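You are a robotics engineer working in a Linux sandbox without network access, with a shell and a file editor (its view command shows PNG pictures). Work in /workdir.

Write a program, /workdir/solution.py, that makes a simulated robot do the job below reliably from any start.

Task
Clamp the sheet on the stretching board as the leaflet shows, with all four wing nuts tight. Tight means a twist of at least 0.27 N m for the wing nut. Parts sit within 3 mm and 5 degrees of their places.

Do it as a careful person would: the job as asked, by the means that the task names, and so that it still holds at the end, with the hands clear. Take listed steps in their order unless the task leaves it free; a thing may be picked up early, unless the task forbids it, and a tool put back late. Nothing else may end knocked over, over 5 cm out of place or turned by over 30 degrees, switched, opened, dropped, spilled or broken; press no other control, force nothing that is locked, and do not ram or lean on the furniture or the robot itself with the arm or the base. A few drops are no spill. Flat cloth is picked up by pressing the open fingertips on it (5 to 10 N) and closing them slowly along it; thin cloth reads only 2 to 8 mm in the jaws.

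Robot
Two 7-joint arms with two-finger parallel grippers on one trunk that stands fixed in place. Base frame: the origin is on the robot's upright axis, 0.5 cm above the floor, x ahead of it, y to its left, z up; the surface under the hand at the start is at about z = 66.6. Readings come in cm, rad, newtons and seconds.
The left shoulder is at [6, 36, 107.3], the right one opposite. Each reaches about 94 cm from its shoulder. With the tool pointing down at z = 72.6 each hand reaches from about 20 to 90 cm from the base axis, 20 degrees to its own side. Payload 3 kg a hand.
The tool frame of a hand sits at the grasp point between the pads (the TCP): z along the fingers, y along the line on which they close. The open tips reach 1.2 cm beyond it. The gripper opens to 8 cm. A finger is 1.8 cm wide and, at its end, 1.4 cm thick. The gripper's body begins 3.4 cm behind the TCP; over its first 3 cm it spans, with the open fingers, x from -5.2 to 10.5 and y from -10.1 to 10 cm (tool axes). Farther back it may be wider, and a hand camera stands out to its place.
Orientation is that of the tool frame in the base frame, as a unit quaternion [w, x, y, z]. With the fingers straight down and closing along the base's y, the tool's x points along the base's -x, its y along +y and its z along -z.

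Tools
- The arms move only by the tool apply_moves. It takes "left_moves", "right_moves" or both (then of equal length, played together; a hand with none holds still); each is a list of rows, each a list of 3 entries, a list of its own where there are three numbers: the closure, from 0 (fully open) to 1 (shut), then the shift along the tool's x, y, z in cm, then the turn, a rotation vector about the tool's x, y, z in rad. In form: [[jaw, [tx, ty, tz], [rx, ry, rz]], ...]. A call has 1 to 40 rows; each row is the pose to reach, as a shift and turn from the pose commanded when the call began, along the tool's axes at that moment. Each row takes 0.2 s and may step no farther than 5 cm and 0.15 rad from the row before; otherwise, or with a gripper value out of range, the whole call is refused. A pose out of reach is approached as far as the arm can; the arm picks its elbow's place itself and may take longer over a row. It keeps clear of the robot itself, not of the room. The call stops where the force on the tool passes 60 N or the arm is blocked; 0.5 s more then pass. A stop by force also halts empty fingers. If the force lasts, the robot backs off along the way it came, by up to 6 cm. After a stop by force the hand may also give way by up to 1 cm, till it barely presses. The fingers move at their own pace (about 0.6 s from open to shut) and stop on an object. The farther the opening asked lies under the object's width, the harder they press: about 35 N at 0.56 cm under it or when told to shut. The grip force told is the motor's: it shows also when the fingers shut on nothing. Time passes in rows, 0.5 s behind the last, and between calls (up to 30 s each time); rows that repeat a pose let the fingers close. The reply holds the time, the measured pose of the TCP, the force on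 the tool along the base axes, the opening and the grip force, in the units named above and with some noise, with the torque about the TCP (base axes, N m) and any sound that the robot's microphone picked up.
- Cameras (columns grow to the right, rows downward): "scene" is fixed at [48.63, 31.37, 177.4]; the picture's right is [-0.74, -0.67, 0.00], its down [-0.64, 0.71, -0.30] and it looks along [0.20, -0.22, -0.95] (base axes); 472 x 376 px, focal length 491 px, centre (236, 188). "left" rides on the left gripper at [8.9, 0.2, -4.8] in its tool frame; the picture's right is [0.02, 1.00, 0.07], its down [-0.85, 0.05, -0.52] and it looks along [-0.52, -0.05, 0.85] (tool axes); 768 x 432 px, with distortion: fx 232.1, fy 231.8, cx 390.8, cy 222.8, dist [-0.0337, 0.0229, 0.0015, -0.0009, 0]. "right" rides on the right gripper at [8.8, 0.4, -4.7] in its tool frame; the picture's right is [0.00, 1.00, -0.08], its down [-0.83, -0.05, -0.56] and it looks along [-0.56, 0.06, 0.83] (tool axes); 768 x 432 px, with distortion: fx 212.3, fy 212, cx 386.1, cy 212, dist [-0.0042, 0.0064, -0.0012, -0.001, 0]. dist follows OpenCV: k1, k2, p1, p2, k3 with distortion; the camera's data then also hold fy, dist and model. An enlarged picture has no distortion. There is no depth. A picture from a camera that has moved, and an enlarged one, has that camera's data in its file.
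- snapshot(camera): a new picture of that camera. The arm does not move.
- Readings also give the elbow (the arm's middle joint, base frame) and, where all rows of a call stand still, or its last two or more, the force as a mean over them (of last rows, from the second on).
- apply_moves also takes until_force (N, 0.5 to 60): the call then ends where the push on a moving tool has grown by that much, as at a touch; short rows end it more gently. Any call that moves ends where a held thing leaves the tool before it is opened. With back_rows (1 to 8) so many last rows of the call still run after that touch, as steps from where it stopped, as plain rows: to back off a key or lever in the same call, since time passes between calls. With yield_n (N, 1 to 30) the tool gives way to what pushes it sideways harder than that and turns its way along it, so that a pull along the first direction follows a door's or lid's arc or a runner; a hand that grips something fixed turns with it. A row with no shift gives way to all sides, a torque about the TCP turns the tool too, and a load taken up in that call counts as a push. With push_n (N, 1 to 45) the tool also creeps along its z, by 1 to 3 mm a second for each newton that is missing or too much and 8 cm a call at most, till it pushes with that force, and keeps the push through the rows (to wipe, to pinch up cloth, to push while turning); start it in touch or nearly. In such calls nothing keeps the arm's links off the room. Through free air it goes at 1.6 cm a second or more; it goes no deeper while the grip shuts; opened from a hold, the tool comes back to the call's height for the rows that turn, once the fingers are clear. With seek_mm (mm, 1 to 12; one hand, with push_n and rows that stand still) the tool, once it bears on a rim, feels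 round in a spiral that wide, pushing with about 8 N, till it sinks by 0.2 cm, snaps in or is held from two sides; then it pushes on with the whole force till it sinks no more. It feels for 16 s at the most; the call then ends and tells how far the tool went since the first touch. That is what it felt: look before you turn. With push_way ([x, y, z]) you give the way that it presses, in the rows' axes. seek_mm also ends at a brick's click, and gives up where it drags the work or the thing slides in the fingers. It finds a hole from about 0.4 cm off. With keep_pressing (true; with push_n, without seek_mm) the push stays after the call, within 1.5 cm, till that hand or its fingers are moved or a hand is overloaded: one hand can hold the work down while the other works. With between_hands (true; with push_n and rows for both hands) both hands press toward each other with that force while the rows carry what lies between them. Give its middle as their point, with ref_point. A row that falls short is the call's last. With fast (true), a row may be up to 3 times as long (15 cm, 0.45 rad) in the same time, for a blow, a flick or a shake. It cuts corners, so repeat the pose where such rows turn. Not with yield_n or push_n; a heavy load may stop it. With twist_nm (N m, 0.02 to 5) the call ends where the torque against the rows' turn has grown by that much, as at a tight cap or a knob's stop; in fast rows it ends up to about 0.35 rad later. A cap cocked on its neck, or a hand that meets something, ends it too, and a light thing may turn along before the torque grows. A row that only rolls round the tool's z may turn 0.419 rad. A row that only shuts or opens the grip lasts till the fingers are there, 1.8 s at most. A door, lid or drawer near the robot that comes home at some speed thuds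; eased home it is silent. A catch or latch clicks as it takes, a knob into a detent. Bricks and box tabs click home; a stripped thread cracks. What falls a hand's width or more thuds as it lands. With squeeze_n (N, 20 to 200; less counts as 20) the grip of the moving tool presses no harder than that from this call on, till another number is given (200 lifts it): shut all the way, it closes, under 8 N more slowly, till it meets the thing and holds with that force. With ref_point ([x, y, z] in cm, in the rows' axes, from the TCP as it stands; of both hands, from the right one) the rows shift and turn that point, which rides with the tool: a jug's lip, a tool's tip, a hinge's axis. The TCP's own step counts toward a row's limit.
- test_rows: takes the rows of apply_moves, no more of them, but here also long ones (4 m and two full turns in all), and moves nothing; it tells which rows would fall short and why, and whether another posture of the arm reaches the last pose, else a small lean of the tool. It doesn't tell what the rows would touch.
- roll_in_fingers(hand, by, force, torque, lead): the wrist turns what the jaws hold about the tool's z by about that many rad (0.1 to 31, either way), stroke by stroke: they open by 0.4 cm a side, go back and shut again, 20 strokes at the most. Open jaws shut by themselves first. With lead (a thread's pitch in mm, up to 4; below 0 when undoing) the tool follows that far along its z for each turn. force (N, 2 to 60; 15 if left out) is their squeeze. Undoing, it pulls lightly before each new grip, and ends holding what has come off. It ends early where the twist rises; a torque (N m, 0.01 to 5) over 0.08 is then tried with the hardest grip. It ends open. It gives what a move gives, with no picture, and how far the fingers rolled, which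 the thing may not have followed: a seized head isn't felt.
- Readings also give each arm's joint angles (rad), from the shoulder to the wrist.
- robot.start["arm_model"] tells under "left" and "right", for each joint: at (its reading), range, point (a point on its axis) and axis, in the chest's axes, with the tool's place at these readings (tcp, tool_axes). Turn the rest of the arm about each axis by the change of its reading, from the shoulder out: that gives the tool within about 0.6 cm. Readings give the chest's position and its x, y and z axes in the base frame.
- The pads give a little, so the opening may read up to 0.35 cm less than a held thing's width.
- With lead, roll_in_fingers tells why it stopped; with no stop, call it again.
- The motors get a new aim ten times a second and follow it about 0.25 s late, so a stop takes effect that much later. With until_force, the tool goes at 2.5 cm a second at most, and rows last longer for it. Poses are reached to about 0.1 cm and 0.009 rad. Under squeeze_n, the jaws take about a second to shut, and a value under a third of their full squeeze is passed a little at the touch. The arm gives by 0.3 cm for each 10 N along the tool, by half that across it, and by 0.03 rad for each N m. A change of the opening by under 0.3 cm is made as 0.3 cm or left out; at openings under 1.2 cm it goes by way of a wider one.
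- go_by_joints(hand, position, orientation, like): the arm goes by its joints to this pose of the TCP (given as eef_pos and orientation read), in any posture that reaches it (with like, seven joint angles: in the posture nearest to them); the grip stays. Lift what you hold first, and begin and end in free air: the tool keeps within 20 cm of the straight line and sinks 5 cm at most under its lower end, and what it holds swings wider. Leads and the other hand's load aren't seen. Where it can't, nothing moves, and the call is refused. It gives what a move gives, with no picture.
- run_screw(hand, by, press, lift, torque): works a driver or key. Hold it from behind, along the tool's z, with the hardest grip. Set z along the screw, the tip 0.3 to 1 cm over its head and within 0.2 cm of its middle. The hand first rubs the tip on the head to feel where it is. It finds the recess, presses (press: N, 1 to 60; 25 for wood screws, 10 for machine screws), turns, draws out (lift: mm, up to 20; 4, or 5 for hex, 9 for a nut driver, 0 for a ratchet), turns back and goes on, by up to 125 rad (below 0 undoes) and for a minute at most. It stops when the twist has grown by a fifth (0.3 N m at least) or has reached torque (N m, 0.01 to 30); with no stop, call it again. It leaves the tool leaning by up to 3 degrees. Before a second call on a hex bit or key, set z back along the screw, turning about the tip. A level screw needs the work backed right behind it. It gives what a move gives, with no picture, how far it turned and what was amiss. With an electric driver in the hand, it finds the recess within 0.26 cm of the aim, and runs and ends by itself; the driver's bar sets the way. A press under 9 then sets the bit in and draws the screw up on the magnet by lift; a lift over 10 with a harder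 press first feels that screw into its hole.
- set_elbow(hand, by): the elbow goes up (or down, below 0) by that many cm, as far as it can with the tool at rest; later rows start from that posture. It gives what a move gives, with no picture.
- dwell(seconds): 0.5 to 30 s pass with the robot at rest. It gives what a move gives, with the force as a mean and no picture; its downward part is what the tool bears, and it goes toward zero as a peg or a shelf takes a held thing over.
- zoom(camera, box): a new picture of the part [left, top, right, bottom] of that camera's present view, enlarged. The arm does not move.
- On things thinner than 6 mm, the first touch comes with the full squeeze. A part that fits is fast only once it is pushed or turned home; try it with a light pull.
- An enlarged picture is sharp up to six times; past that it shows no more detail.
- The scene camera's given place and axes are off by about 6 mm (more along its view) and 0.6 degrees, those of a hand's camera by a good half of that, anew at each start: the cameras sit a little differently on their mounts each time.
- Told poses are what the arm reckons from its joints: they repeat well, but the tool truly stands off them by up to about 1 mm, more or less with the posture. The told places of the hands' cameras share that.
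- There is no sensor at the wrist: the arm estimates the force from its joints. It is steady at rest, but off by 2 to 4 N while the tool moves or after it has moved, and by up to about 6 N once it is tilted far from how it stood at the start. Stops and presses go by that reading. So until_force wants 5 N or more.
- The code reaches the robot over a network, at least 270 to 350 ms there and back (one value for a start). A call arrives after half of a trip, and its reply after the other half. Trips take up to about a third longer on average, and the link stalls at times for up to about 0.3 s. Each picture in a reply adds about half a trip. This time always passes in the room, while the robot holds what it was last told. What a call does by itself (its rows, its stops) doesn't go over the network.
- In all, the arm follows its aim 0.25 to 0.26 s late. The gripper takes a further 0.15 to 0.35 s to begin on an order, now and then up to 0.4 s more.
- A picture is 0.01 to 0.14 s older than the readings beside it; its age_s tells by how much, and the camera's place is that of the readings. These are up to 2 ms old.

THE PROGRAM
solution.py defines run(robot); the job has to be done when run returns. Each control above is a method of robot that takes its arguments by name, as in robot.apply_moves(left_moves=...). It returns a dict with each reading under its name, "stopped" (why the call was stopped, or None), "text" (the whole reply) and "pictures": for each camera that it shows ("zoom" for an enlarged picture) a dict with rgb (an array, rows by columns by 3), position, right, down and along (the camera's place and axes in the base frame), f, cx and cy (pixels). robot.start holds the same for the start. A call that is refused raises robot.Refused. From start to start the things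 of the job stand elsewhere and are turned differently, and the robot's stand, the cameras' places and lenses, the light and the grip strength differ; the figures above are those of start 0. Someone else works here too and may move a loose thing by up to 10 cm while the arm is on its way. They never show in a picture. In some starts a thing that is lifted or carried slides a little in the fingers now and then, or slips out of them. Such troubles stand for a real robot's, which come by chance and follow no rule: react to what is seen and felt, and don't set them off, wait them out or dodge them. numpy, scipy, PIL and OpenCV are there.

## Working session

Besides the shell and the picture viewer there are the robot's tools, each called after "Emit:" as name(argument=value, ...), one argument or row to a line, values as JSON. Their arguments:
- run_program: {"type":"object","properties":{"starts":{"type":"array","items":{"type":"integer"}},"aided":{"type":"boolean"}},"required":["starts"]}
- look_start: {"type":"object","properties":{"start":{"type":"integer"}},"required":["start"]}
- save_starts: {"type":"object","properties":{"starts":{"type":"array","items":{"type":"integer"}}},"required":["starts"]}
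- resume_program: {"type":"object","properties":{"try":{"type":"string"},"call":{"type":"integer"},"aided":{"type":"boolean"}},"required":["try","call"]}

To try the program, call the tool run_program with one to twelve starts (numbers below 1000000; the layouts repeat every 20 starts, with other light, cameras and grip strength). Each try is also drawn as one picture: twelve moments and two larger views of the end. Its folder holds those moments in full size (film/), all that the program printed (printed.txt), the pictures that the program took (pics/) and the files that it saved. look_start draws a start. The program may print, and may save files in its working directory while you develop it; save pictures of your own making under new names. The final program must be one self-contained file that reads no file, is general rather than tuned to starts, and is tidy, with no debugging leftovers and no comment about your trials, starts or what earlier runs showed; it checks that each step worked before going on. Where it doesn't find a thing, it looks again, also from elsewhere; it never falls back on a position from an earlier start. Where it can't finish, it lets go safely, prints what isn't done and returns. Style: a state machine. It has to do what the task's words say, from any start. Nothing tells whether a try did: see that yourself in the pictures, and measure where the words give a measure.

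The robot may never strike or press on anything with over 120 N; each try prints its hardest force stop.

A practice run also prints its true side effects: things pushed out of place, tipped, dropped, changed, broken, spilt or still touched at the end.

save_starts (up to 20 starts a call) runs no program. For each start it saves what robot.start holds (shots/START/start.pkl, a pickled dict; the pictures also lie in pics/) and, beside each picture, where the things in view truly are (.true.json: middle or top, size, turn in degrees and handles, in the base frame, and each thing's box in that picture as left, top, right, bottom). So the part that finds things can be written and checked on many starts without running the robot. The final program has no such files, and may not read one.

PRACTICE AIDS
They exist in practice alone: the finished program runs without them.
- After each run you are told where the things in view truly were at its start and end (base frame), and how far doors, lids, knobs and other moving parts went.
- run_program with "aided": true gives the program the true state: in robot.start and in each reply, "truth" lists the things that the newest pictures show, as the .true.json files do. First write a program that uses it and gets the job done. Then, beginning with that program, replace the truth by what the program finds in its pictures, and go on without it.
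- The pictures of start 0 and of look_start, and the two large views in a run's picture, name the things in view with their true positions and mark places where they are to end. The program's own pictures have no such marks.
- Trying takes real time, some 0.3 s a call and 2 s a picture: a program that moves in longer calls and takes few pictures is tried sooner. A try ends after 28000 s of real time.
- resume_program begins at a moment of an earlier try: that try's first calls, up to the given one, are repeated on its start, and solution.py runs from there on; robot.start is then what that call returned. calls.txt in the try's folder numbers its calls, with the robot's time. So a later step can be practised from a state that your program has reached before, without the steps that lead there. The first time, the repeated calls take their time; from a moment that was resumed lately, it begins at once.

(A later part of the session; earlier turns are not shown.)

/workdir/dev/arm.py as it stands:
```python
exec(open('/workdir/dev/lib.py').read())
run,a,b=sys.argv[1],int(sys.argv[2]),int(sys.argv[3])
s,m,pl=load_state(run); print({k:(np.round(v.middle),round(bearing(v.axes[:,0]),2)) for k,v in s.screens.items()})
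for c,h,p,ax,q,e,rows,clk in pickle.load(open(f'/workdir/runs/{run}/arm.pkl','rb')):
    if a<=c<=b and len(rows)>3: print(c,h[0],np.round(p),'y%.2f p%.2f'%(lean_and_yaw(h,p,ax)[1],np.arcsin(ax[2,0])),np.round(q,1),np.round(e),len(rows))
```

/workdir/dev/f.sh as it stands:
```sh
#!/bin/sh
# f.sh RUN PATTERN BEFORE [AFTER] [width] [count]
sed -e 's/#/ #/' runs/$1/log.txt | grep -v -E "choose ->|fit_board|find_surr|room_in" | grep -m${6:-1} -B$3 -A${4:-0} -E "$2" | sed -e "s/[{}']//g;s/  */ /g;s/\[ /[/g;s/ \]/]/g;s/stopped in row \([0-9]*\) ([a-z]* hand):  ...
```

```bash
cd /workdir && cat src/h_job.py
```

```text
# ------------------------------------------------------------------ the job

TIGHT = 0.38  # N m, measured at rest: the 0.27 N m asked for, and a margin
STOP_TWIST = 0.75  # N m; while the wrist turns, the arm reckons up to some 0.3 N m more than there is
HOLD_FORCE = 20.0  # N
MAX_TROUBLES = 30


class Job:
    """The state machine: each state is a method that returns the next state, or None at the end."""

    def __init__(self, robot):
        self.rig = Rig(robot)
        self.site = self.mover = self.planner = None
        self.first_views, self.glare = [], {}
        self.surveys = 0
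        self.board_home = None  # where the board is to go back to, while it is drawn nearer
        self.drag, self.drags = None, 0  # how to slide a nut that lies awkwardly, and how often that was done
        self.stud_heights = []
        self.pressed = False  # whether the bar that was taken last has been pressed down since
        self.hand = "right"  # the hand at work
        self.part = self.grasp = self.held = None  # the part in question, how to take it, and how it sits in the hand
        self.rested = None  # the part that was last put down on the board
        self.seat = self.stud = self.tops = None  # where it goes, and the measured tops of the studs there

    def run(self):
        state, troubles = self.find_board, 0
        for _ in range(400):
            if state is None or troubles > MAX_TROUBLES:
                break
            try:
                state = state()
            except Trouble as trouble:
                print(f"{state.__name__}: {trouble}")
                state, troubles = self.recover, troubles + 1
        self.finish()

    # ---- getting to know the workplace

    def find_board(self):
        rig, sightings = self.rig, []
        heights = {hand: self.rig.robot.start[hand + "_eef_pos"][2] + 7 for hand in HANDS}
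        outlooks = [None] + [(x, y, pitch) for y in (18, 34) for x, pitch in ((50, 0.3), (44, -0.15), (64, 0.3), (40, 0.4))]
        for outlook in outlooks:
            for camera in HANDS + ("scene",):
                if outlook is not None and camera in HANDS:
                    x, y, pitch = outlook
                    rig.move(camera, np.array([x, 5 + y * SIDE[camera], heights[camera]]), tool_axes(0, pitch), hold=2, opening=0)
                view = rig.picture(camera)
                self.first_views.append(view)
                self.glare[camera] = max(np.mean(view.rgb > GLARE), 0.1)
                sheet = spot_sheet(view)
                if sheet is not None:
                    sightings.append((view, sheet))
            sheet = locate_sheet(sightings)
            if sheet is not None:
                self.site = Site(sheet)
                self.site.trays, self.site.screens = find_surroundings(self.first_views, self.site)
                self.mover = Mover(rig, self.site)
                self.planner = Planner(self.mover)
                return self.calibrate
        return None

    def calibrate(self):
        """Find how the hand cameras truly sit, from the sheet's rim and the hand's own pads; the clearer one first."""
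        rig, site = self.rig, self.site
        views, pads = {hand: [] for hand in HANDS}, {}
        for hand in sorted(HANDS, key=self.glare.get):
            for yaw, pitch, roll, distance in ((0, -0.2, 0, 22), (1, 0.14, 0, 25), (0, 0.26, 0, 28), (-1, 0.14, 0, 25),
                                               (0, 0.2, 0.35 * SIDE[hand], 21)):
                axes = tool_axes(site.ahead / 2 - 0.2 * SIDE[hand] + yaw, pitch, roll)
                views[hand].append(self.mover.look_at_sheet(hand, axes, distance))
            sheet, fixes, support = fit_mounts(views, pads, site.sheet, rig.fix, (2.0, 1.0, 0.6, 0.3)[len(pads):])
            misshape = abs(np.log(sheet[4] / sheet[5] * SHEET[1] / SHEET[0]))
            if np.median(support[hand]) < (0.5 if pads else 0.75) or misshape > 0.04:
                raise Trouble("the sheet's rim doesn't show clearly")
            site.sheet = sheet
            rig.fix.update(fixes)
            axes = tool_axes(-0.3 * SIDE[hand])
            self.mover.travel(hand, within_reach(hand, site.middle + 4.8 * UP + 7 * axes[:, 0], axes), axes, opening=0, hold=3)
            place, axes = rig.pose(hand)
            view = rig.picture(hand, place + box([-1, 1], [-1.5, 1.5], [-1, 1.5]) @ axes.T)
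            view.free[:] = 1
            pads[hand] = (view, *rig.tool_in(hand, view))
            site.sheet, fixes, _ = fit_mounts(views, pads, site.sheet, rig.fix, (0.5, 0.25, 0.1))
            rig.fix.update(fixes)
        site.kit = Kit(site.wide(), site.wide())
        self.measure_studs(hand, [max(range(4), key=lambda i: reach_left(hand, site.stud(i)))])
        return self.survey

    def measure_studs(self, hand, studs, yaw=None):
        site = self.site
        self.tops = [self.mover.measure_stud(hand, index, yaw) for index in studs]
        self.stud_heights += [top[2] - site.sheet[2] for top in self.tops]
        site.kit = Kit(site.wide(), site.kit.high * np.median(self.stud_heights) / site.kit.studs[2])

    def survey(self):
        """Look over the whole table, each time from slightly different places."""
        site = self.site
        shift = heading(2.4 * self.surveys) * min(self.surveys, 2) * 2.5
        self.surveys += 1
        hands = sorted(HANDS, key=lambda hand: hand in self.mover.parked)
        views = [view for hand in hands for view in self.mover.survey_views(hand, shift)]
        if self.seat is None or self.seat in site.seated:
            self.mover.track_board(hands[1])
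            self.seat = at_seat = None
        else:
            at_seat = self.mover.see_seat(hands[1], self.seat)
        site.trays, screens = find_surroundings(views, site)
        site.screens.update(screens)
        site.room = room_in_front(views, site)
        for view in views:
            view.mask_out(site.leaflet_face())
        keen = self.surveys > 1 and not site.nuts()
        site.loose = find_bars(views, site)
        if at_seat is not None:
            site.loose = [bar for bar in site.loose if not overlap_bars(bar, at_seat)]
        one_missing = self.seat is not None and sum(bar.kind == self.seat[0] for bar in site.bars()) < 2
        astray = at_seat is not None and not site.is_threaded(at_seat, self.seat)
        if one_missing and at_seat is not None:
            site.loose.append(at_seat)
        site.loose += find_nuts(views, site, keen)
        if one_missing and not astray and not self.pressed:
            site.replace(at_seat, None)
            return self.press_bar
        return self.choose

    def choose(self):
        """Pick the next piece of work, in the leaflet's order."""
        site = self.site
        if self.board_home is None and self.shortfall(0.0) > 0:
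            return self.draw_board
        seats = [seat for seat in SEATS if seat not in site.seated]
        if seats:
            return self.plan_bar([seat for seat in seats if seat[0] == seats[0][0]])
        if site.capped - site.tight:
            self.stud = min(site.capped - site.tight)
            return self.return_to_nut
        way_home = STILL if self.board_home is None else flat(self.board_home - site.middle)
        urgent = [nut for nut in site.nuts() if site.is_in_way(nut, way_home) and len(self.planner.failures_near(nut.place, 5)) < 5]
        if way_home.any() and self.shortfall(-norm(way_home)) <= 0 and (not urgent or len(site.tight) == 4):
            return self.return_board
        if len(site.tight) == 4:
            return None
        self.stud = min(set(range(4)) - site.tight, key=lambda i: reach_left(nearer_hand(site.stud(i)), site.stud(i)))
        if not site.nuts():
            raise Trouble("no loose wing nut is in sight")
        self.part = min([nut for nut in site.nuts() if nut is self.rested] or urgent or site.nuts(), key=self.nut_cost)
        return self.plan_nut

    def nut_cost(self, nut):
        way = norm(nut.place - self.site.stud(self.stud)) + norm(nut.place - self.site.middle)
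        return way + 25 * len(self.planner.failures_near(nut.place))

    # ---- a board that stands too far away

    def shortfall(self, drawn):
        """By how much the arms miss the farthest unfinished stud once the board is drawn that much nearer."""
        tops = [self.site.stud(i) - heading(self.site.ahead) * drawn for i in set(range(4)) - self.site.tight]
        return max([0.5 - reach_left(nearer_hand(top), top) for top in tops], default=0.0)

    def draw_board(self):
        site = self.site
        way = next((d for d in np.arange(2.0, 20.0, 0.5) if self.shortfall(d) < -1.5), 20.0)
        way = min(way, site.room - 5.0)
        if way < 1.0:
            raise Trouble("the far studs are out of reach, with no room to draw the board nearer")
        home = site.middle.copy()
        self.slide_board(-heading(site.ahead) * way)
        self.board_home = home - heading(site.ahead) * min(way, 2.0)
        return self.survey

    def return_board(self):
        if norm(self.board_home - self.site.middle) > 1.5:
            self.slide_board(flat(self.board_home - self.site.middle))
        self.board_home = None
        return self.survey if len(self.site.tight) < 4 else None

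    def slide_board(self, shift):
        """Slide the board along the table, each hand holding one of its near studs."""
        rig, site, mover = self.rig, self.site, self.mover
        mover.track_board(self.hand)
        goal = site.middle + shift
        near = sorted((site.stud(i) for i in range(4)), key=lambda top: top @ heading(site.ahead))[:2]
        grips = dict(zip(HANDS, sorted(near, key=lambda top: -top[1])))
        for hand in sorted(HANDS, key=lambda hand: hand in mover.parked):
            axes = tool_axes(site.ahead - SIDE[hand] * np.pi / 2)
            mover.fly(hand, grips[hand] + UP * (TIP + 1.5), axes, opening=2.5)
        for hand, top in grips.items():
            low = top[2] + TIP - 0.7 * site.kit.high
            if rig.touch_down(hand, low, force=10, expected=low + 0.25) > low + 0.25:
                raise Trouble("something is in the way beside a stud")
        rig.play({hand: [(1.0, STILL, STILL)] * 2 for hand in HANDS}, squeeze_n=200)
        count = int(norm(shift) / 0.6) + 1
        stopped = rig.play({hand: [(1.0, rig.pose(hand)[1].T @ shift * (i + 1) / count, STILL) for i in range(count)]
                            for hand in HANDS})
        rig.play({hand: [(closure(2.5), -UP * rise, STILL) for rise in (0, 0, 2, 4, 6)] for hand in HANDS})
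        site.sheet[:2] += np.mean([rig.pose(hand)[0] - top for hand, top in grips.items()], axis=0)[:2]
        mover.track_board(self.hand)
        if norm(site.middle - goal) > 1.5:
            raise Trouble(f"the board didn't come along ({stopped})")

    # ---- taking and putting down

    def take(self, squeeze):
        """Carry out self.grasp on self.part, after a last look at it."""
        rig, site, grasp = self.rig, self.site, self.grasp
        hand = self.hand = grasp.hand
        self.planner.failed.append(grasp)  # till it has worked
        self.mover.travel(hand, grasp.place + 4 * UP, grasp.axes, opening=grasp.opening, hold=2)
        block = site.kit.block(self.part)
        view = rig.picture(hand, corners(block._replace(half=block.half + 0.8)))
        seen, support = fit_part([view], site.kit, self.part, [0.1, 0.1, 0.1, 0.01, 0.01, 0.01], (0.3, 0.15))
        moved = support[0] < 0.4 or norm(seen.place - self.part.place) > 0.5
        if moved and len(self.planner.failures_near(grasp.place)) < 3:
            raise Trouble(f"the {self.part.kind} part is no longer where it was seen")
        rig.go(hand, grasp.place + 2 * UP, grasp.axes, step=1.0)
        lowest = grasp.place[2] - (0.25 if self.part.axes[2, 2] < 0.5 else 0.0)
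        if rig.touch_down(hand, lowest, force=7, step=0.15, expected=grasp.place[2] + 0.1) > grasp.place[2] + 0.35:
            raise Trouble("a finger came down on something")
        if rig.set_jaws(hand, 0.0, squeeze_n=squeeze) < 0.65 * site.kit.wide:
            raise Trouble("the jaws missed the part")
        self.held = relative(self.part, *rig.pose(hand))
        site.replace(self.part, None)
        rig.go(hand, grasp.place + 3 * UP, step=1.0)
        self.planner.failed.pop()

    def let_go(self, nudge=None):
        """Open the jaws and rise; before rising, one finger may push the part a little in the direction `nudge`."""
        rig, width = self.rig, self.rig.width(self.hand)
        rig.set_jaws(self.hand, width + 1.3)
        self.held = None
        if nudge is not None:
            place = rig.pose(self.hand)[0]
            rig.move(self.hand, place + nudge * ((rig.width(self.hand) - width) / 2 + 0.05), step=0.2)
            rig.move(self.hand, place)
        rig.rise(self.hand, 4.0)

    def put_down(self):
        """Rest the held part on the board, to be taken afresh from there."""
        rig, hand = self.rig, self.hand
        next_hand = self.planner.hand_for(self.stud) if self.held.kind == "nut" else hand
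        place, axes = self.planner.put_down(hand, self.held, next_hand)
        self.mover.travel(hand, place + 4 * UP, axes, held=self.held)
        rig.go(hand, place + 1.2 * UP, axes, step=1.0)
        rig.touch_down(hand, place[2] - 0.1, step=0.15)
        self.rested = absolute(self.held, *rig.pose(hand))
        self.let_go()
        self.site.replace(None, self.rested)
        return self.choose if self.rested.kind == "nut" else self.survey

    # ---- the bars

    def plan_bar(self, seats):
        site, planner = self.site, self.planner
        pairs = [(bar, seat) for bar in site.loose for seat in seats if bar.kind == seat[0]]
        if not pairs:
            raise Trouble(f"no loose {seats[0][0]} bar is in sight")
        pairs.sort(key=lambda pair: norm(pair[0].place - site.bar_in(pair[1]).place)
                   + 10 * len(planner.failures_near(pair[0].place, 9.0)))
        for (self.part, self.seat), second in itertools.product(pairs, (False, True)):
            hand = OTHER[nearer_hand(self.part.place)] if second else nearer_hand(self.part.place)
            seating = planner.seating(self.seat, hand)
            if seating and (not second or norm(self.part.place - site.middle) < 15):
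                self.grasp = planner.bar_grasp(self.part, hand, seating[1])
                if self.grasp:
                    self.stud = seating[0]
                    return self.fetch_bar
        self.part = pairs[0][0]
        length = site.kit.size[self.part.kind][0]
        from_ends = length * np.array([0.5, 0.35, 0.65, 0.25, 0.75, 0.17, 0.83])
        self.grasp = planner.bar_grasp(self.part, nearer_hand(self.part.place), from_ends, (0.0, -0.2, -0.36, 0.3, 0.55, 0.75))
        return self.relay_bar if self.grasp else self.part_bars

    def relay_bar(self):
        """Bring a bar that can't be seated in one go to the middle of the board."""
        self.take(200)
        return self.put_down
< truncated lines 281-300 >
...ep=0.3, until_force=15)
        rig.rise(hand, 4.0)
        return self.survey

    def fetch_bar(self):
        site, hand = self.site, self.grasp.hand
        self.mover.track_board(hand)
        self.measure_studs(hand, self.stud, bearing(site.stud(self.stud[1]) - site.stud(self.stud[0])))
        self.pressed = False
        self.take(200)
        if abs(self.rig.width(hand) - site.kit.bar_width) > 0.5:
            raise Trouble("the bar sits askew in the jaws")
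        if self.held.axes[0, 0] > 0:
            self.held = end_for_end(self.held)
        return self.seat_bar

    def see_held_bar(self, spread, slides=(0.0,)):
        """Measure how the bar sits in the jaws; gives where it is."""
        rig, hand = self.rig, self.hand
        place, axes = rig.pose(hand)
        view = rig.picture(hand, place + box([0, 10], [-2, 2], [0, 1]) @ axes.T)
        tool = rig.tool_in(hand, view)
        guesses = [absolute(self.held._replace(place=self.held.place + [slide, 0, 0]), *tool) for slide in slides]
        fits = [fit_part([view], self.site.kit, guess, spread, (0.4, 0.15, 0.06, 0.03), pivot=tool[0]) for guess in guesses]
        bar, support = max(fits, key=lambda fit: fit[1][0] - 0.03 * norm(fit[0].place - guesses[0].place))
        if support[0] < 0.4:
            raise Trouble("the bar doesn't show in the jaws")
        self.held = relative(bar, *tool)
        return bar

    def seat_bar(self):
        """Lower the bar over both studs; an end that lands on its stud is tried again a little to the side."""
        rig, site, kit, hand = self.rig, self.site, self.site.kit, self.hand
        near, far = self.tops
        lap = kit.bar_height / 2 if self.held.kind == "long" else 0.0
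        top = (near[2] + far[2]) / 2
        along = unit(flat(far - near))
        across = np.cross(UP, along)
        both = iter([(0, 0), (0.15, 0), (-0.15, 0), (0, 0.15), (0, -0.15), (0.3, 0), (-0.3, 0), (0.15, 0.15), (-0.15, -0.15)])
        single = iter([(0, 0.14), (0, -0.14), (0.14, 0), (-0.14, 0), (0, 0.28), (0, -0.28), (0, 0.42), (0, -0.42)])
        common, lengthwise, sideways, measure = (0, 0), 0.0, np.zeros(2), True
        while True:
            ends = [at_height(end, top - lap) + along * lengthwise + across * s for end, s in zip(self.tops, sideways)]
            middle, axes = np.mean(ends, axis=0), turn(UP * bearing(ends[1] - ends[0]))
            if measure:
                over_sheet = middle + 1.8 * UP + 2.5 * along + 5 * unit(flat(site.middle - middle))
                place, tool = tool_for(self.held, over_sheet + UP * lap, axes)
                self.mover.travel(hand, within_reach(hand, place, tool), tool, held=self.held, hold=2)
                self.see_held_bar([0.5, 0.1, 0.2, 0.01, 0.05, 0.02], (0.0, -0.7, 0.7, -1.4, 1.4))
                rig.go(hand, *tool_for(self.held, middle + (1.0 + lap) * UP, axes))
            place, tool = tool_for(self.held, middle, axes)
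            rig.go(hand, place + 0.4 * UP, tool, within=0.05, hold=1, step=0.5)
            rig.touch_down(hand, place[2] - 0.6, force=8, step=0.08)
            bar = self.see_held_bar([0.03, 0.01, 0.05, 0.003, 0.05, 0.002])
            sunk = np.array([end[2] - (bar.place + bar.axes[:, 0] * ((end - middle) @ along))[2] > 0.3 for end in ends])
            if sunk.all():
                break
            rig.go(hand, rig.pose(hand)[0] + (1.6 + lap) * UP, step=0.4)
            change = next(single if sunk.any() else both, None)
            if change is None:
                raise Trouble("the bar's holes don't find the studs")
            measure = change == (0, 0)
            if sunk.any():
                lengthwise, sideways[~sunk] = np.add(common, change)
            else:
                lengthwise, sideways[:] = common = change
        self.lower_bar(at_height(place, place[2] - (top - lap - site.sheet[2])), tool)
        self.let_go(nudge=self.outward())
        return self.check_bar

    def outward(self):
        return unit(flat(self.site.bar_in(self.seat).place - self.site.middle))

    def lower_bar(self, rest, tool):
        """Slide the bar down its studs, keeping it outward so that the shoulders of the laps pass one another."""
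        rig, hand = self.rig, self.hand
        for force, out, twist in ((8, 0.1, 0.0), (8, 0.25, 0.012), (10, 0.25, -0.012), (16, 0.1, 0.0)):
            rig.move(hand, at_height(rest + self.outward() * out, rig.height(hand) + 0.1), turn(UP * twist) @ tool)
            if rig.touch_down(hand, rest[2] - 0.15, force=force, step=0.12) < rest[2] + 0.2:
                break

    def check_bar(self):
        if not self.site.is_threaded(self.mover.see_seat(self.hand, self.seat), self.seat):
            raise Trouble("the bar isn't on its studs")
        return self.press_bar

    def press_bar(self):
        """Press both ends of a bar that may hang on its studs, and feel whether they are down."""
        rig, site = self.rig, self.site
        a, b = (site.stud(i) for i in self.seat[1:])
        rest, rises, self.pressed = site.bar_top + TIP, [], True
        for share in (0.14, 0.86) * 3:
            place = at_height(a + share * (b - a), rest)
            hand = self.hand = self.hand if can_reach(self.hand, place, FINGERS_DOWN) else OTHER[self.hand]
            easy = bearing(place - shoulder(hand))
            self.mover.travel(hand, place + 2.2 * UP, tool_axes(easy + wrap(bearing(b - a) - easy, np.pi)), opening=0.0)
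            if rig.touch_down(hand, rest - 0.8, force=10, step=0.15) > rest + 0.25:
                shift = self.outward() + unit(flat((a + b) / 2 - place))
                rig.press(hand, 14.0, [0.08 * step * shift for step in (0, 0, 1, 2, 3, 4, 5, 5)])
            rises.append(rig.height(hand) - rest)
            rig.go(hand, place + 2.5 * UP)
            if len(rises) > 1 and np.abs(rises[-2:]).max() < 0.25:
                site.seated.add(self.seat)
                return self.choose
            if rises[-1] < -0.5:
                break
        raise Trouble("the bar doesn't lie in its place")

    # ---- the wing nuts

    def plan_nut(self):
        """Take the nut: to its stud if it stands upright for the right hand, else to be stood up on the sheet."""
        site, wanted = self.site, self.planner.hand_for(self.stud)
        point = site.kit.middle(self.part)
        nut = self.mover.measure_nut(wanted if norm(point - site.middle) < 9 else nearer_hand(point), point)
        site.replace(self.part, nut)
        if nut is None:
            self.planner.give_up_on(self.part)
            if self.part is self.rested:
                raise Trouble("the wing nut has gone from the board")
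            return self.choose
        under = [i for i in range(4) if site.is_on_stud(nut, i)]
        if under:
            site.replace(nut, None)
            site.capped.update(under)
            return self.choose
        self.part, self.grasp = nut, self.planner.nut_grasp(nut, wanted)
        if self.grasp is None or self.grasp.cost > POOR_GRIP + 0.3 * self.drags:
            self.drag = self.planner.nut_drag(nut) or self.grasp is None and self.planner.tray_drag(nut)
            if self.drag:
                return self.drag_nut
        if self.grasp is None:
            self.planner.give_up_on(nut)
            raise Trouble("there is no way to get at a wing nut")
        held = relative(nut, self.grasp.place, self.grasp.axes)
        ready = is_upright(nut) and held.axes[2, 2] < -0.99 and abs(held.axes[1, 0]) > 0.9 and self.grasp.hand == wanted
        if ready:
            self.mover.track_board(wanted)
            self.measure_studs(wanted, [self.stud])
        self.take(200 if ready else 25)
        return self.start_nut if ready else self.put_down

    def drag_nut(self):
        """Slide a nut that can't be gripped where it lies, or else its tray, under the shut fingertips."""
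        rig, (hand, place, axes, shift) = self.rig, self.drag
        self.hand, self.drags = hand, self.drags + 1
        self.mover.travel(hand, place + 2 * UP, axes, opening=0.0)
        rig.touch_down(hand, place[2] - 0.9, expected=place[2] + 0.5)
        rig.press(hand, 10.0, [shift * step / 12 for step in range(13)])
        rig.rise(hand, 4.0)
        return self.survey

    def hold_board(self):
        """Press on a bar with the free hand, since the board would turn on the table before a nut is tight."""
        rig, hand = self.rig, OTHER[self.hand]
        place, axes = self.planner.hold_spot(hand, rig.pose(self.hand)[0])
        self.mover.fly(hand, place + 1.5 * UP, axes, opening=0.0)
        rig.touch_down(hand, place[2] - 0.6, force=8, expected=place[2] + 0.3)
        rig.press(hand, HOLD_FORCE, [STILL] * 4, keep_pressing=True)
        if abs(rig.height(hand) - place[2]) > 0.5:
            raise Trouble("the holding hand isn't on a bar")

    def start_nut(self):
        """Feel the nut onto the stud and give it its first half turn."""
        rig, kit, hand, top = self.rig, self.site.kit, self.hand, self.tops[0]
        axes = tool_axes(self.planner.stroke_start(hand, top))
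        place = top - axes @ (self.held.place * [0.5, 0, 1])
        self.mover.travel(hand, place + 1.5 * UP, axes, held=self.held)
        self.hold_board()
        view = rig.picture(hand, top + box([-2.2, 2.2], [-2.2, 2.2], [1, 3.5]))
        expected = absolute(self.held, *rig.tool_in(hand, view))
        nut, support = fit_part([view], kit, expected, [0.2, 0.1, 0.05, 0.2, 0.02, 0.1], (0.3, 0.15, 0.06), strength=leaving_brass)
        slid = expected.place - nut.place
        if abs(rig.width(hand) - kit.span) > 0.4 or support[0] < 0.5 or norm(slid) > 0.35 or nut.axes[2, 2] < 0.985:
            return self.put_down
        place = place + max(slid[2], 0.0) * UP
        rig.go(hand, place + 0.3 * UP, axes, step=0.5, within=0.1)
        if rig.touch_down(hand, place[2] - 0.95, force=7, step=0.08, expected=place[2] - 0.25) > place[2] - 0.25:
            rig.press(hand, 8.0, [STILL] * 4, seek_mm=3)
        if not 0.22 < place[2] - rig.height(hand) < 0.85:
            rig.rise(hand, 2.5, step=0.5)
            raise Trouble("the nut didn't go onto the stud")
        self.held = None
        self.site.capped.add(self.stud)
        rig.spin(hand, np.pi, 0.3, push_n=6, twist_nm=0.6)
        place, axes = rig.pose(hand)
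        self.let_go()
        self.part = Part("nut", place, turn(UP * bearing(axes[:, 1])))
        return self.turn_nut

    def see_nut_on_stud(self):
        site = self.site
        nut = self.mover.measure_nut(self.hand, site.stud(self.stud) + 0.2 * UP)
        if nut is None or not site.is_on_stud(nut, self.stud):
            site.capped.discard(self.stud)
            raise Trouble("the nut doesn't sit on its stud")
        return nut

    def return_to_nut(self):
        """Take up the work on a nut that is on its stud, but not tight."""
        hand = self.hand = self.planner.hand_for(self.stud)
        self.part = self.see_nut_on_stud()
        place = at_height(self.part.place, self.site.bar_top + TIP + 4)
        self.mover.travel(hand, place, tool_axes(self.planner.stroke_start(hand, place)))
        self.hold_board()
        return self.turn_nut

    def turn_nut(self):
        """Turn the nut by its hub, half a turn at a time, till the twist rises."""
        rig, kit, hand = self.rig, self.site.kit, self.hand
        place, opening = at_height(self.part.place, self.site.bar_top + TIP + 0.35), kit.span + 1.1
        start = self.planner.stroke_start(hand, place)
        axes = tool_axes(start - (start - bearing(self.part.axes[:, 0])) % np.pi)
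        rig.go(hand, place + 3.5 * UP, axes, opening=opening)
        rig.go(hand, place + 0.8 * UP, axes, step=1.0, within=0.1)
        if rig.touch_down(hand, place[2], force=8, expected=place[2] + 0.3) > place[2] + 0.3:
            raise Trouble("a finger came down on something beside the nut")
        for _ in range(32):
            if not 0.6 < rig.set_jaws(hand, 0.0, squeeze_n=200) / kit.wide < 1.9:
                raise Trouble("the jaws aren't on the nut's hub")
            stopped = rig.spin(hand, max(rig.yaw(hand) - (start - np.pi), 0.3), 0.25, twist_nm=STOP_TWIST)
            if stopped and "torque" not in stopped:
                raise Trouble(stopped)
            if stopped and self.held_twist(opening) > TIGHT:
                rig.rise(hand, 4.0)
                return self.check_nut
            if rig.yaw(hand) < start - np.pi + 0.1:
                rig.play({hand: [(closure(opening), STILL, -UP * np.pi * max(i, 0) / 8) for i in range(-1, 9)]})
        raise Trouble("the nut turns without getting tight")

    def held_twist(self, opening):
        """The twist that the nut holds at rest: turn on a little, and see the reading fall as the jaws open."""
        rig, hand = self.rig, self.hand
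        rig.play({hand: [(1.0, STILL, UP * angle) for angle in (0.1, 0.2, 0.25, 0.25, 0.25)]})
        loaded = rig.twist(hand)
        rig.set_jaws(hand, opening)
        return loaded - rig.twist(hand)

    def check_nut(self):
        if self.see_nut_on_stud().place[2] > self.site.bar_top + 0.3:
            raise Trouble("the nut is stuck above the bar")
        self.site.tight.add(self.stud)
        return self.choose

    # ---- when something goes wrong, and at the end

    def recover(self):
        """Free the hands, then look at everything again."""
        rig = self.rig
        lost_bar = self.held is not None and self.held.kind != "nut" and rig.width(self.hand) < 0.2
        if self.held is not None and rig.width(self.hand) > 0.2:
            try:
                self.put_down()
            except Trouble:
                rig.touch_down(self.hand, self.site.table + TIP, force=8, step=0.4)
        self.held = None
        for hand in HANDS:
            if self.site is not None and rig.pose(hand)[0][2] < self.site.table + 10:
                rig.set_jaws(hand, max(rig.width(hand) + 1.0, 2.5) if rig.jaw[hand] == 1.0 else rig.width(hand))
                rig.move(hand, at_height(rig.pose(hand)[0], self.site.table + 11), step=1.5)
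        return self.check_bar if lost_bar else self.survey if self.stud_heights else self.find_board

    def finish(self):
        if self.site is None:
            print("Not done: the stretching board wasn't found.")
            return
        for step in [self.recover] + [lambda hand=hand: self.mover.park(hand) for hand in HANDS]:
            try:
                step()
            except Trouble as trouble:
                print(f"While taking the hands away: {trouble}")
        bars, nuts = 4 - len(self.site.seated), 4 - len(self.site.tight)
        if bars or nuts:
            print(f"Not done: {bars} bars are not in place and {nuts} wing nuts are not tight.")
        elif self.board_home is not None:
            print("The sheet is clamped, but the board is not back in its place.")
        else:
            print("Done: all four bars are in place and all four wing nuts are tight.")


def run(robot):
    Job(robot).run()
```

```bash
cd /workdir && sh dev/f.sh 029_start201 "fell short" 40 14 200; python3 dev/arm.py 029_start201 165 200
```

```text
 306.6 #134 bar_grasp -> grasp right [54.81 -4.41 71.36] yaw 2.91 pitch 0.00 open 3.7 cost 0.45 
 320.6 #140 measure_stud -> [34.83 6.19 73.28] off [-0.06 -0.02 -0.03] kz 1.013
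 327.5 #144 measure_stud -> [58.6 9.75 73.39] off [-0.08 -0.01 0.08] kz 1.013
 335.4 #146 fit in take shift [0.05 -0. 0.11] turn [0. 0.01 0.] sup [1.] TRUE [49.7, -3.1, 70.4] y167.0 t0
 341.1 #148 r uf 7 [54.94, -4.38, 71.39] yaw 2.91 F [1.3, 0.1, -0.5] Mz 0.06 w 3.74 
 341.1 #148 touch take 0.03
 342.7 #149 r squeeze_n: 200 [54.82, -4.39, 71.4] yaw 2.91 F [1.5, -0.3, -0.6] Mz 0.09 w 2.47 
 344.2 #150 fetch_bar -> seat_bar 
 351.4 #152 see_held_bar -> long[48.65 13.39 74.88] x[0.99 0.15 -0.01] z[0.01 0.01 1.] TRUE [48.7, 13.4, 75.6] y8.0 t2 HELD long[-5.37 -0. 1.71] x[-1. -0.01 -0.] z[0. -0.02 -1.]
 358.5 #155 r uf 8 [41.42, 7.14, 73.69] yaw 0.15 F [2.2, 0.1, 1.2] Mz 0.08 w 2.47 
 358.5 #155 touch seat_bar -0.05
 358.5 #156 see_held_bar -> long[46.7 7.91 72.02] x[0.99 0.15 0.] z[-0. -0. 1.] TRUE [46.7, 7.9, 72.7] y9.0 t1 HELD long[-5.33 -0.01 1.67] x[-1. -0.01 -0.] z[0. -0.01 -1.]
 363.1 #158 r uf 8 [41.48, 7.14, 72.63] yaw 0.15 F [0.6, 1.6, 3.6] Mz -0.07 w 2.47 
 363.1 #158 touch lower_bar 0.11
 369.6 #162 seat_bar -> check_bar 
 376.6 #166 bar_on_studs -> long[46.78 7.94 70.94] x[-0.99 -0.15 0.] z[0. -0.01 1.] 
 376.6 #166 check_bar -> press_bar 
 386.7 #168 r uf 10 [55.35, 9.25, 73.53] yaw 0.14 F [1.1, 0.2, 1.0] Mz -0.07 w 0.0 STOP20
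 386.7 #168 touch press_bar 0.76
 395.1 #171 r uf 10 [38.31, 6.76, 73.55] yaw 0.15 F [0.7, -0.5, 1.8] Mz 0.06 w 0.0 STOP19
 395.1 #171 touch press_bar 0.78
 396.2 #172 press_bar -> choose 
 396.2 #172 bar_grasp -> None 
 401.7 #173 straighten -> None [0.314, -0.119, -0.063, 2.52, -0.01, 0.74, 0.264] [10.39, -35.09, 139.69]
 401.7 #174 bar_grasp -> grasp left [47.19 38.72 71.7] yaw 0.32 pitch -0.20 open 3.7 cost 0.14 
 407.4 #176 fit in take shift [-0.04 -0.1 -0.16] turn [0. -0.01 0.] sup [0.96] TRUE [47.3, 38.6, 70.4] y-163.0 t0
 413.0 #178 l uf 7 [47.17, 38.75, 71.7] yaw 0.31 F [0.9, 1.8, 1.2] Mz 0.01 w 3.7 
 413.0 #178 touch take -0.00
 414.7 #179 l squeeze_n: 200 [47.17, 38.72, 71.72] yaw 0.31 F [0.4, 2.0, 0.9] Mz -0.07 w 2.51 
 416.2 #180 relay_bar -> put_down 
 416.2 #181 put_down -> ([45.49 16.47 73.99], yaw 0.15 pitch -0.20) 
 424.5 #184 l uf 6.0 [45.53, 16.47, 74.18] yaw 0.15 F [0.2, 0.8, 0.5] Mz 0.06 w 2.49 STOP9
 424.5 #184 touch put_down 0.29
 427.9 #186 put_down -> survey 
 430.2 #187 TEXT left : row 7 (row 7: joint 5, 6 at its end (1 is at the shoulder); short by 1.1 cm and 0.017 rad)
 431.4 #188 set_elbow None [0.524, 0.304, 0.049, 2.119, 2.859, -0.574, -2.199] [20.8, 27.02, 134.99]
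 432.7 #189 TEXT left : row 1 (row 1: joint 5, 6 at its end (1 is at the shoulder); short by 1.0 cm and 0.017 rad)
 433.7 #190 TEXT left : row 1 (row 1: joint 5, 6 at its end (1 is at the shoulder); short by 1.1 cm and 0.017 rad)
 434.8 #191 TEXT left : row 1 (row 1: joint 5, 6 at its end (1 is at the shoulder); short by 1.1 cm and 0.017 rad)
 435.9 #192 TEXT left : row 1 (row 1: joint 5, 6 at its end (1 is at the shoulder); short by 2.3 cm and 0.035 rad)
 435.9 #192 !! survey the left hand fell short by 33.4 cm
 435.9 #192 recover -> survey 
 437.0 #193 TEXT left : row 1 (row 1: joint 5, 6 at its end (1 is at the shoulder); short by 1.6 cm and 0.0 rad)
 438.2 #194 set_elbow None [-0.002, 0.187, 0.417, 2.274, 2.873, -0.569, -2.393] [19.3, 32.7, 136.99]
 439.3 #195 TEXT left : row 1 (row 1: joint 5, 6 at its end (1 is at the shoulder); short by 2.2 cm and 0.052 rad)
 440.5 #196 set_elbow None [-0.082, 0.178, 0.471, 2.29, 2.876, -0.569, -2.421] [19.09, 33.29, 137.1]
 441.6 #197 TEXT left : row 1 (row 1: joint 5, 6 at its end (1 is at the shoulder); short by 2.1 cm and 0.052 rad)
 442.7 #198 set_elbow None [-0.23, 0.175, 0.592, 2.309, 2.876, -0.569, -2.459] [19.0, 34.3, 137.19]
 443.8 #199 TEXT left : row 1 (row 1: joint 5, 6 at its end (1 is at the shoulder); short by 2.9 cm and 0.052 rad)
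 445.1 #200 set_elbow None [-0.276, 0.168, 0.625, 2.321, 2.876, -0.564, -2.471] [18.67, 34.59, 137.3]
 446.1 #201 TEXT left : row 1 (row 1: joint 5, 6 at its end (1 is at the shoulder); short by 2.8 cm and 0.052 rad)
 447.2 #202 TEXT left : row 1 (row 1: joint 5, 6 at its end (1 is at the shoulder); short by 2.8 cm and 0.052 rad)
 448.3 #203 TEXT left : row 1 (row 1: joint 5, 6 at its end (1 is at the shoulder); short by 2.7 cm and 0.052 rad)
 449.4 #204 TEXT left : row 1 (row 1: joint 5, 6 at its end (1 is at the shoulder); short by 2.8 cm and 0.052 rad)
 449.4 #204 !! survey the left hand fell short by 21.6 cm

{'leaflet': (array([74., 21., 81.]), 0.12), 'wall 1': (array([ 39.,  77., 119.]), 1.71)}
165 r [42.  8. 90.] y0.15 p0.35 [0.5 0.5 0.3 1.9 0.1 1.1 0.6] [ 23. -23. 132.] 8
167 r [55.  9. 76.] y0.15 p0.00 [ 0.6  0.8  0.2  1.7 -0.2  0.6  0.7] [ 29. -19. 122.] 13
168 r [55.  9. 74.] y0.14 p0.00 [ 0.6  0.9  0.1  1.7 -0.2  0.6  0.7] [ 30. -18. 121.] 20
170 r [38.  7. 76.] y0.15 p0.00 [ 0.7  0.6  0.2  2.2 -0.2  0.4  0.9] [ 23. -19. 130.] 8
171 r [38.  7. 74.] y0.15 p0.00 [ 0.8  0.6  0.1  2.2 -0.2  0.3  0.9] [ 24. -18. 128.] 21
173 r [ 50. -25.  96.] y-0.00 p0.00 [ 0.3 -0.1 -0.1  2.5 -0.   0.7  0.3] [ 10. -35. 140.] 23
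175 l [47. 39. 76.] y0.31 p-0.20 [-0.2  0.5  0.3  2.4  1.9 -0.1 -1.6] [ 27.  37. 132.] 20
178 l [47. 39. 72.] y0.31 p-0.20 [ 0.1  0.6  0.   2.3  2.1  0.  -1.7] [ 30.  34. 129.] 14
182 l [45. 16. 78.] y0.15 p-0.20 [ 0.2  0.6  0.5  2.2  2.  -0.5 -1.3] [ 29.  28. 129.] 13
184 l [46. 16. 74.] y0.15 p-0.21 [ 0.3  0.7  0.4  2.2  1.8 -0.4 -1.1] [ 29.  25. 127.] 9
187 l [45. 17. 90.] y0.15 p-0.21 [ 0.5  0.3  0.   2.1  2.9 -0.6 -2.2] [ 21.  27. 135.] 18
189 l [45. 19. 91.] y0.14 p-0.20 [ 0.4  0.3  0.1  2.2  2.9 -0.6 -2.3] [ 20.  28. 136.] 16
190 l [44. 21. 91.] y0.14 p-0.18 [ 0.3  0.2  0.2  2.2  2.9 -0.6 -2.3] [ 20.  30. 136.] 14
191 l [44. 23. 91.] y0.13 p-0.16 [ 0.1  0.2  0.3  2.2  2.9 -0.6 -2.4] [ 20.  32. 137.] 13
192 l [43. 24. 91.] y0.13 p-0.15 [ 0.   0.2  0.4  2.3  2.9 -0.6 -2.4] [ 20.  32. 137.] 12
193 l [43. 24. 91.] y0.13 p-0.16 [-0.   0.2  0.4  2.3  2.9 -0.6 -2.4] [ 19.  33. 137.] 12
195 l [43. 25. 91.] y0.13 p-0.15 [-0.1  0.2  0.5  2.3  2.9 -0.6 -2.4] [ 19.  33. 137.] 7
197 l [43. 26. 91.] y0.12 p-0.14 [-0.2  0.2  0.6  2.3  2.9 -0.6 -2.5] [ 19.  34. 137.] 7
199 l [42. 27. 91.] y0.12 p-0.14 [-0.3  0.2  0.6  2.3  2.9 -0.6 -2.5] [ 19.  35. 137.] 5
```

```bash
cd /workdir && cat runs/029_start146/printed.txt; sh dev/f.sh 029_start146 "stud isn" 6 1 200 3
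```

```text
fetch_bar: the short part is no longer where it was seen
fetch_bar: a stud isn't where the sheet says it is
fetch_bar: a stud isn't where the sheet says it is
fetch_bar: a stud isn't where the sheet says it is
fetch_bar: stopped in row 4 (right hand): the held thing left the tool; the commanded pose is now the measured one
check_bar: the bar isn't on its studs
check_bar: the bar isn't on its studs
part_bars: there is no way to take hold of a long bar
part_bars: there is no way to take hold of a long bar
Not done: 1 bars are not in place and 4 wing nuts are not tight.
 358.0 #173 touch press_bar 0.81
 366.5 #176 r uf 10 [60.45, -6.95, 77.52] yaw -0.27 F [2.6, 1.5, -0.5] Mz -0.1 w 0.0 STOP21
 366.5 #176 touch press_bar 0.79
 367.5 #177 press_bar -> choose 
 373.0 #178 straighten -> None [-0.045, -0.222, 0.0, 2.515, 0.0, 0.852, -0.04] [7.11, -36.07, 139.91]
 373.0 #179 bar_grasp -> grasp left [65.27 29.88 75.35] yaw -0.21 pitch 0.00 open 3.7 cost -0.09 
 394.4 #189 !! measure_stud a stud isnt where the sheet says it is
 394.4 #189 !! fetch_bar a stud isnt where the sheet says it is
 394.4 #189 recover -> survey 
 415.7 #198 straighten -> None [-0.12, -0.206, -0.059, 2.501, -0.009, 0.845, -0.175] [7.5, 36.7, 139.91]
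 435.6 #210 bar_on_studs -> None 
 435.6 #210 survey -> choose 
 435.6 #210 loose [(long, [57.7, -17.5, 73.9]), (long, [70.4, 28.9, 73.9]), (nut, [61.1, -35.4, 73.0]), (nut, [75.8, 20.4, 73.0]), (nut, [58.8, 42.3, 73.6]), (nut, [52.2, -34.4, 73.0]), (nut, [82.3, -
 442.2 #211 straighten -> None [-0.012, -0.227, -0.035, 2.522, -0.01, 0.843, -0.04] [6.9, -36.3, 139.88]
 442.2 #212 bar_grasp -> grasp left [65.25 29.87 75.34] yaw -0.21 pitch -0.00 open 3.7 cost -0.09 
 463.5 #222 !! measure_stud a stud isnt where the sheet says it is
 463.5 #222 !! fetch_bar a stud isnt where the sheet says it is
```

```bash
cd /workdir && cat dev/lib.py dev/tail.py
```

```text
import glob,pickle,sys,time
for f in sorted(glob.glob('/workdir/src/[a-y]*.py')): exec(compile(open(f).read(),f,'exec'))
np.set_printoptions(precision=3,suppress=True,linewidth=170)
def Rq(q): return Rotation.from_quat([q[1],q[2],q[3],q[0]]).as_matrix()
def draw(view,parts,col=(0,255,0),im=None):
    im=view.rgb.copy() if im is None else im
    w,n=outline(view,parts,3.0)
    for u in view.project(w@np.vstack(parts)):
        if abs(u).max()<5000: cv2.circle(im,tuple(np.round(u).astype(int)),1 if view.focal[0]>500 else 0,col,-1)
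    return im
def sheet_of(ims,cols,w,out='/workdir/tmp/m.png'):
    ims=[cv2.resize(i,(w,int(w*ims[0].shape[0]/ims[0].shape[1])),interpolation=cv2.INTER_AREA) for i in ims]
    while len(ims)%cols: ims.append(ims[0]*0)
    cv2.imwrite(out,np.vstack([np.hstack(ims[i:i+cols]) for i in range(0,len(ims),cols)])[...,::-1])
def crop(view,im,P,half):
    u=view.project(P); r=half*view.px_per_cm(P)
    return cv2.warpAffine(im,np.array([[150/r,0,150-u[0]*150/r],[0,150/r,150-u[1]*150/r]]),(300,300))
def revive(d):
    v=View.__new__(View); v.__dict__.update(d); v.rgb=cv2.imdecode(d['rgb'],1); v.free=cv2.imdecode(d['free'],0)
    v.smooth=cv2.GaussianBlur(v.rgb.astype(np.float32),(0,0),.9); return v
def load_log(s,run='01[5-6]'):
    log,sheet,fix=pickle.load(open(glob.glob(f'/workdir/runs/{run}_start{s}/log.pkl')[-1],'rb')); out=[]; T={}
    for tag,h,d,tr,pose in log:
        v=revive(d); v.correct(fix[h]); out.append((tag,h,v,pose))
        for t in tr:
            if 'centre' in t: T[t['name'],tuple(t['centre'])]=t
    b=[t for t in T.values() if 'board' in t['name']][0]; k=b['size'][0]/26.4; kz=b['size'][2]/4.1
    site=Site(np.r_[b['centre'][:2],b['foot_top_z'][0]+1.75*kz,np.radians(b['yaw']),SHEET*k]); site.kit=Kit(k,kz)
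    return out,site,list(T.values())
def load_views(run):
    P=pickle.load(open(glob.glob(f'/workdir/runs/{run}/views.pkl')[-1],'rb')); return P
def site_of(p):
    site=Site(p['sheet'].copy()); site.kit=Kit(site.wide(),p['high']); site.seated=set(p['seated']); return site
def truths(P):
    T={}
    for p in P:
        for t in p['truth'] or []:
            if 'centre' in t: T[t['name'],tuple(t['centre'])]=t
    return list(T.values())
class FakeRig:
    def would_reach(self,*a): return True
def load_state(run,call=None):
    S=pickle.load(open(glob.glob(f'/workdir/runs/{run}/states.pkl')[-1],'rb'))
    if call is not None and call not in S: print(list(S))
    d=pickle.loads(S[max(S) if call is None else call]); s=Site(d['site']['sheet']); vars(s).update(d['site']); s.kit=Kit(s.wide(),d['high'])
    s.screens={k:Block(*b) for k,b in d['screens'].items()}; s.loose=[Part(*p) for p in d['loose']]
    r=Rig.__new__(Rig); vars(r).update(d['rig']); r.would_follow=lambda *a:True; r.pose=lambda h:(np.array([50.,20*SIDE[h],100]),FINGERS_DOWN); r.width=lambda h:8.
    m=Mover(r,s); m.parked=set(HANDS); return s,m,Planner(m)
def shot_truth(s):
    import json; T={}
    for f in glob.glob(f'/workdir/shots/{s}/**/*.true.json',recursive=True):
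        d=json.load(open(f)); d=d if isinstance(d,list) else d.get('things',d)
        for t in d:
            if 'centre' in t: T[t['name'],tuple(t['centre'])]=t
    return list(T.values())
def shot_site(s):
    T=shot_truth(s); b=[t for t in T if 'board' in t['name']][0]; k=b['size'][0]/26.4; kz=b['size'][2]/4.1
    site=Site(np.r_[b['centre'][:2],b['foot_top_z'][0]+1.75*kz,np.radians(b['yaw']),SHEET*k]); site.kit=Kit(k,kz)
    r=Rig.__new__(Rig); r.would_follow=lambda *a:True; r.pose=lambda h:(np.array([50.,20*SIDE[h],100]),FINGERS_DOWN); r.width=lambda h:8.; m=Mover(r,site); m.parked=set(HANDS); return site,m,Planner(m)


# ======== development logging (not part of the final program)
import pickle, time, traceback
np.set_printoptions(precision=2, suppress=True, linewidth=200)
_F = None; _J = None; _PICS = []; _ARM = []
def L(*a):
    print('%6.1f #%d' % (_J.rig.now['clock'], _J.rig.calls), *a, file=_F); _F.flush()
def _truth(P, names=('nut', 'bar')):
    T = [t for t in _J.rig.now.get('truth', []) if t['name'].endswith(names)]
    if not T: return ''
    t = min(T, key=lambda t: norm(np.array(t['centre']) - P)); return 'TRUE %s y%s t%s' % (t['centre'], t['yaw'], t['tilt'])
def _fmt(v):
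    if isinstance(v, Part): return '%s%s x%s z%s' % (v.kind, v.place, v.axes[:, 0], v.axes[:, 2])
    if isinstance(v, Grasp): return 'grasp %s %s yaw %.2f pitch %.2f open %.1f cost %.2f' % (v.hand, v.place, bearing(-v.axes[:, 0]), np.arcsin(v.axes[2, 0]), v.opening, v.cost)
    if isinstance(v, Block): return 'B%s' % v.middle
    if isinstance(v, dict): return str({k: _fmt(x) for k, x in v.items()})
    if isinstance(v, (list, tuple)): return '(' + ', '.join(_fmt(x) for x in v) + ')'
    if isinstance(v, np.ndarray) and v.shape == (3, 3): return 'yaw %.2f pitch %.2f' % (bearing(-v[:, 0]), np.arcsin(v[2, 0]))
    if isinstance(v, float): return '%.2f' % v
    return getattr(v, '__name__', str(v))
def _spy(owner, name, extra=None):
    f = owner[name] if isinstance(owner, dict) else getattr(owner, name)
    def g(*a, **k):
        try: r = f(*a, **k)
        except Trouble as e: L('  !!', name, e); raise
        L('  ' * (owner is not Job), name, '->', _fmt(r) if not isinstance(r, View) else '', extra(r, a) if extra else ''); return r
    g.__name__ = name
    owner.__setitem__(name, g) if isinstance(owner, dict) else setattr(owner, name, g)
_call = Rig.call; Rig.calls = 0
def _c(self, control, **k):
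    self.calls += 1; r = _call(self, control, **k)
    for h in HANDS:
        if control == 'apply_moves' and h + '_moves' in k: _ARM.append((self.calls, h, *self.pose(h), r[h + '_joint angles'], r[h + '_elbow'], k[h + '_moves'], r['clock']))
    if control == 'apply_moves' and (r['stopped'] or set(k) & {'until_force', 'twist_nm', 'push_n', 'squeeze_n'}):
        h = 'left' if 'left_moves' in k else 'right'
        L('     ', h[0], {a: b for a, b in k.items() if 'moves' not in a}, r[h + '_eef_pos'], 'yaw %.2f' % self.yaw(h), 'F', r[h + '_force'], 'Mz', r[h + '_moment'][2], 'w', r[h + '_gripper_width'], (r['stopped'] or '')[:80])
    if control in ('set_elbow', 'go_by_joints'): L('     ', control, r['stopped'], r[k['hand'] + '_joint angles'], r[k['hand'] + '_elbow']); _ARM.append((self.calls, k['hand'], *self.pose(k['hand']), r[k['hand'] + '_joint angles'], r[k['hand'] + '_elbow'], [], r['clock']))
    if control == 'test_rows' and any('fall short' in a for a in r): L('     test', [str(b)[:150] for a, b in r.items() if 'fall short' in a])
    for line in r.get('text', '').split('\n'):
        if control == 'apply_moves' and not line.startswith(('left_', 'right_', 'chest', 'clock', 'stopped', 'left joints', 'right joints', 'head pan', 'stops so far', 'hardest')): L('     TEXT', line[:160])
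    return r
Rig.call = _c
_pic = Rig.picture
def _p(self, camera, around=None):
    v = _pic(self, camera, around); d = dict(v.__dict__); del d['smooth']
    d['rgb'] = cv2.imencode('.jpg', d['rgb'], [cv2.IMWRITE_JPEG_QUALITY, 97, cv2.IMWRITE_JPEG_SAMPLING_FACTOR, cv2.IMWRITE_JPEG_SAMPLING_FACTOR_444])[1]; d['free'] = cv2.imencode('.png', d['free'])[1]
    s = _J.site
    _PICS.append(dict(call=self.calls, by=[f.name for f in traceback.extract_stack()[:-1] if f.name not in ('g', 'run')][-4:], camera=camera, view=d, truth=self.now.get('truth'),
                      sheet=None if s is None else s.sheet.copy(), high=None if s is None else s.kit.high, seated=None if s is None else set(s.seated), held=None if _J.held is None else tuple(_J.held), pose=self.pose(camera) if camera in HANDS else None))
    return v
Rig.picture = _p
for n in 'find_board calibrate survey choose draw_board return_board put_down relay_bar part_bars fetch_bar seat_bar check_bar press_bar plan_nut drag_nut start_nut hold_board return_to_nut turn_nut check_nut recover'.split(): _spy(Job, n, lambda r, a: '')
_spy(Job, 'held_twist', lambda r, a: 'open Mz %.2f other %s' % (_J.rig.twist(_J.hand), _J.rig.now[OTHER[_J.hand] + '_force']))
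_spy(Job, 'see_held_bar', lambda r, a: _truth(r.place, 'bar') + ' HELD ' + _fmt(_J.held))
_spy(Mover, 'measure_stud', lambda r, a: 'off %s kz %.3f' % (r - _J.site.stud(a[2]), _J.site.kit.high))
_spy(Mover, 'measure_nut', lambda r, a: _truth(a[2], 'nut'))
for n in 'bar_grasp nut_grasp nut_drag tray_drag put_down hold_spot'.split(): _spy(Planner, n)
for n in 'find_surroundings room_in_front bar_on_studs'.split(): _spy(globals(), n)
_spy(Rig, 'straighten', lambda r, a: '%s %s' % (_J.rig.now[a[1] + '_joint angles'], _J.rig.now[a[1] + '_elbow']))
_spy(globals(), 'fit_board', lambda r, a: _truth(0, 'board'))
_fp = fit_part
def fit_part(views, kit, part, *a, **k):
    r = _fp(views, kit, part, *a, **k); by = traceback.extract_stack()[-2].name
    if by in ('take', 'check_bar', 'start_nut'): L('   fit in', by, 'shift', r[0].place - part.place, 'turn', turn_vector(r[0].axes @ part.axes.T), 'sup', np.array(r[1]), _truth(part.place))
    return r
_td = Rig.touch_down
def _t(self, hand, lowest, *a, **k):
    r = _td(self, hand, lowest, *a, **k); L('     touch', traceback.extract_stack()[-2].name, '%.2f' % (r - lowest)); return r
Rig.touch_down = _t
_sv = Job.survey
def survey(self):
    r = _sv(self); L('   loose', [(p.kind, np.round(p.place, 1).tolist()) for p in self.site.loose], 'table %.2f' % self.site.table); return r
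Job.survey = survey
MAX_TROUBLES = 8; _LIMIT = 2700; _STATES = {}; _RESUME = None
_ch = Job.choose
def choose(self):
    s, r = self.site, self.rig
    if r.now['clock'] - r.robot.start['clock'] > _LIMIT: print('DEV LIMIT'); return None
    _STATES[r.calls] = pickle.dumps(dict(high=s.kit.high, screens={k: tuple(b) for k, b in s.screens.items()}, loose=[tuple(p) for p in s.loose], parked=self.mover.parked,
        site={k: v for k, v in vars(s).items() if k not in ('kit', 'screens', 'loose')}, rig={k: getattr(r, k) for k in ('fix', 'mounts', 'jaw', 'calls')},
        job={k: getattr(self, k) for k in ('surveys', 'board_home', 'stud_heights', 'hand')}))
    return _ch(self)
Job.choose = choose
def _restore():
    d = pickle.loads(_RESUME); J = _J; s = J.site = Site(d['site']['sheet']); vars(s).update(d['site']); s.kit = Kit(s.wide(), d['high'])
    s.screens = {k: Block(*b) for k, b in d['screens'].items()}; s.loose = [Part(*p) for p in d['loose']]; vars(J.rig).update(d['rig']); vars(J).update(d['job'])
    J.mover = Mover(J.rig, s); J.planner = Planner(J.mover); J.mover.parked = d['parked']
    for h in HANDS: J.rig.picture(h)
    return (lambda: experiment(J)) if 'experiment' in globals() else J.choose
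def run(robot):
    global _F, _J
    if _RESUME: robot.start.update(robot.dwell(seconds=0.5))
    _F = open('log.txt', 'w'); _J = Job(robot)
    if _RESUME: _J.find_board = _restore
    try: _J.run()
    finally: pickle.dump(_PICS, open('views.pkl', 'wb')); pickle.dump(_ARM, open('arm.pkl', 'wb')); pickle.dump(_STATES, open('states.pkl', 'wb'))
```

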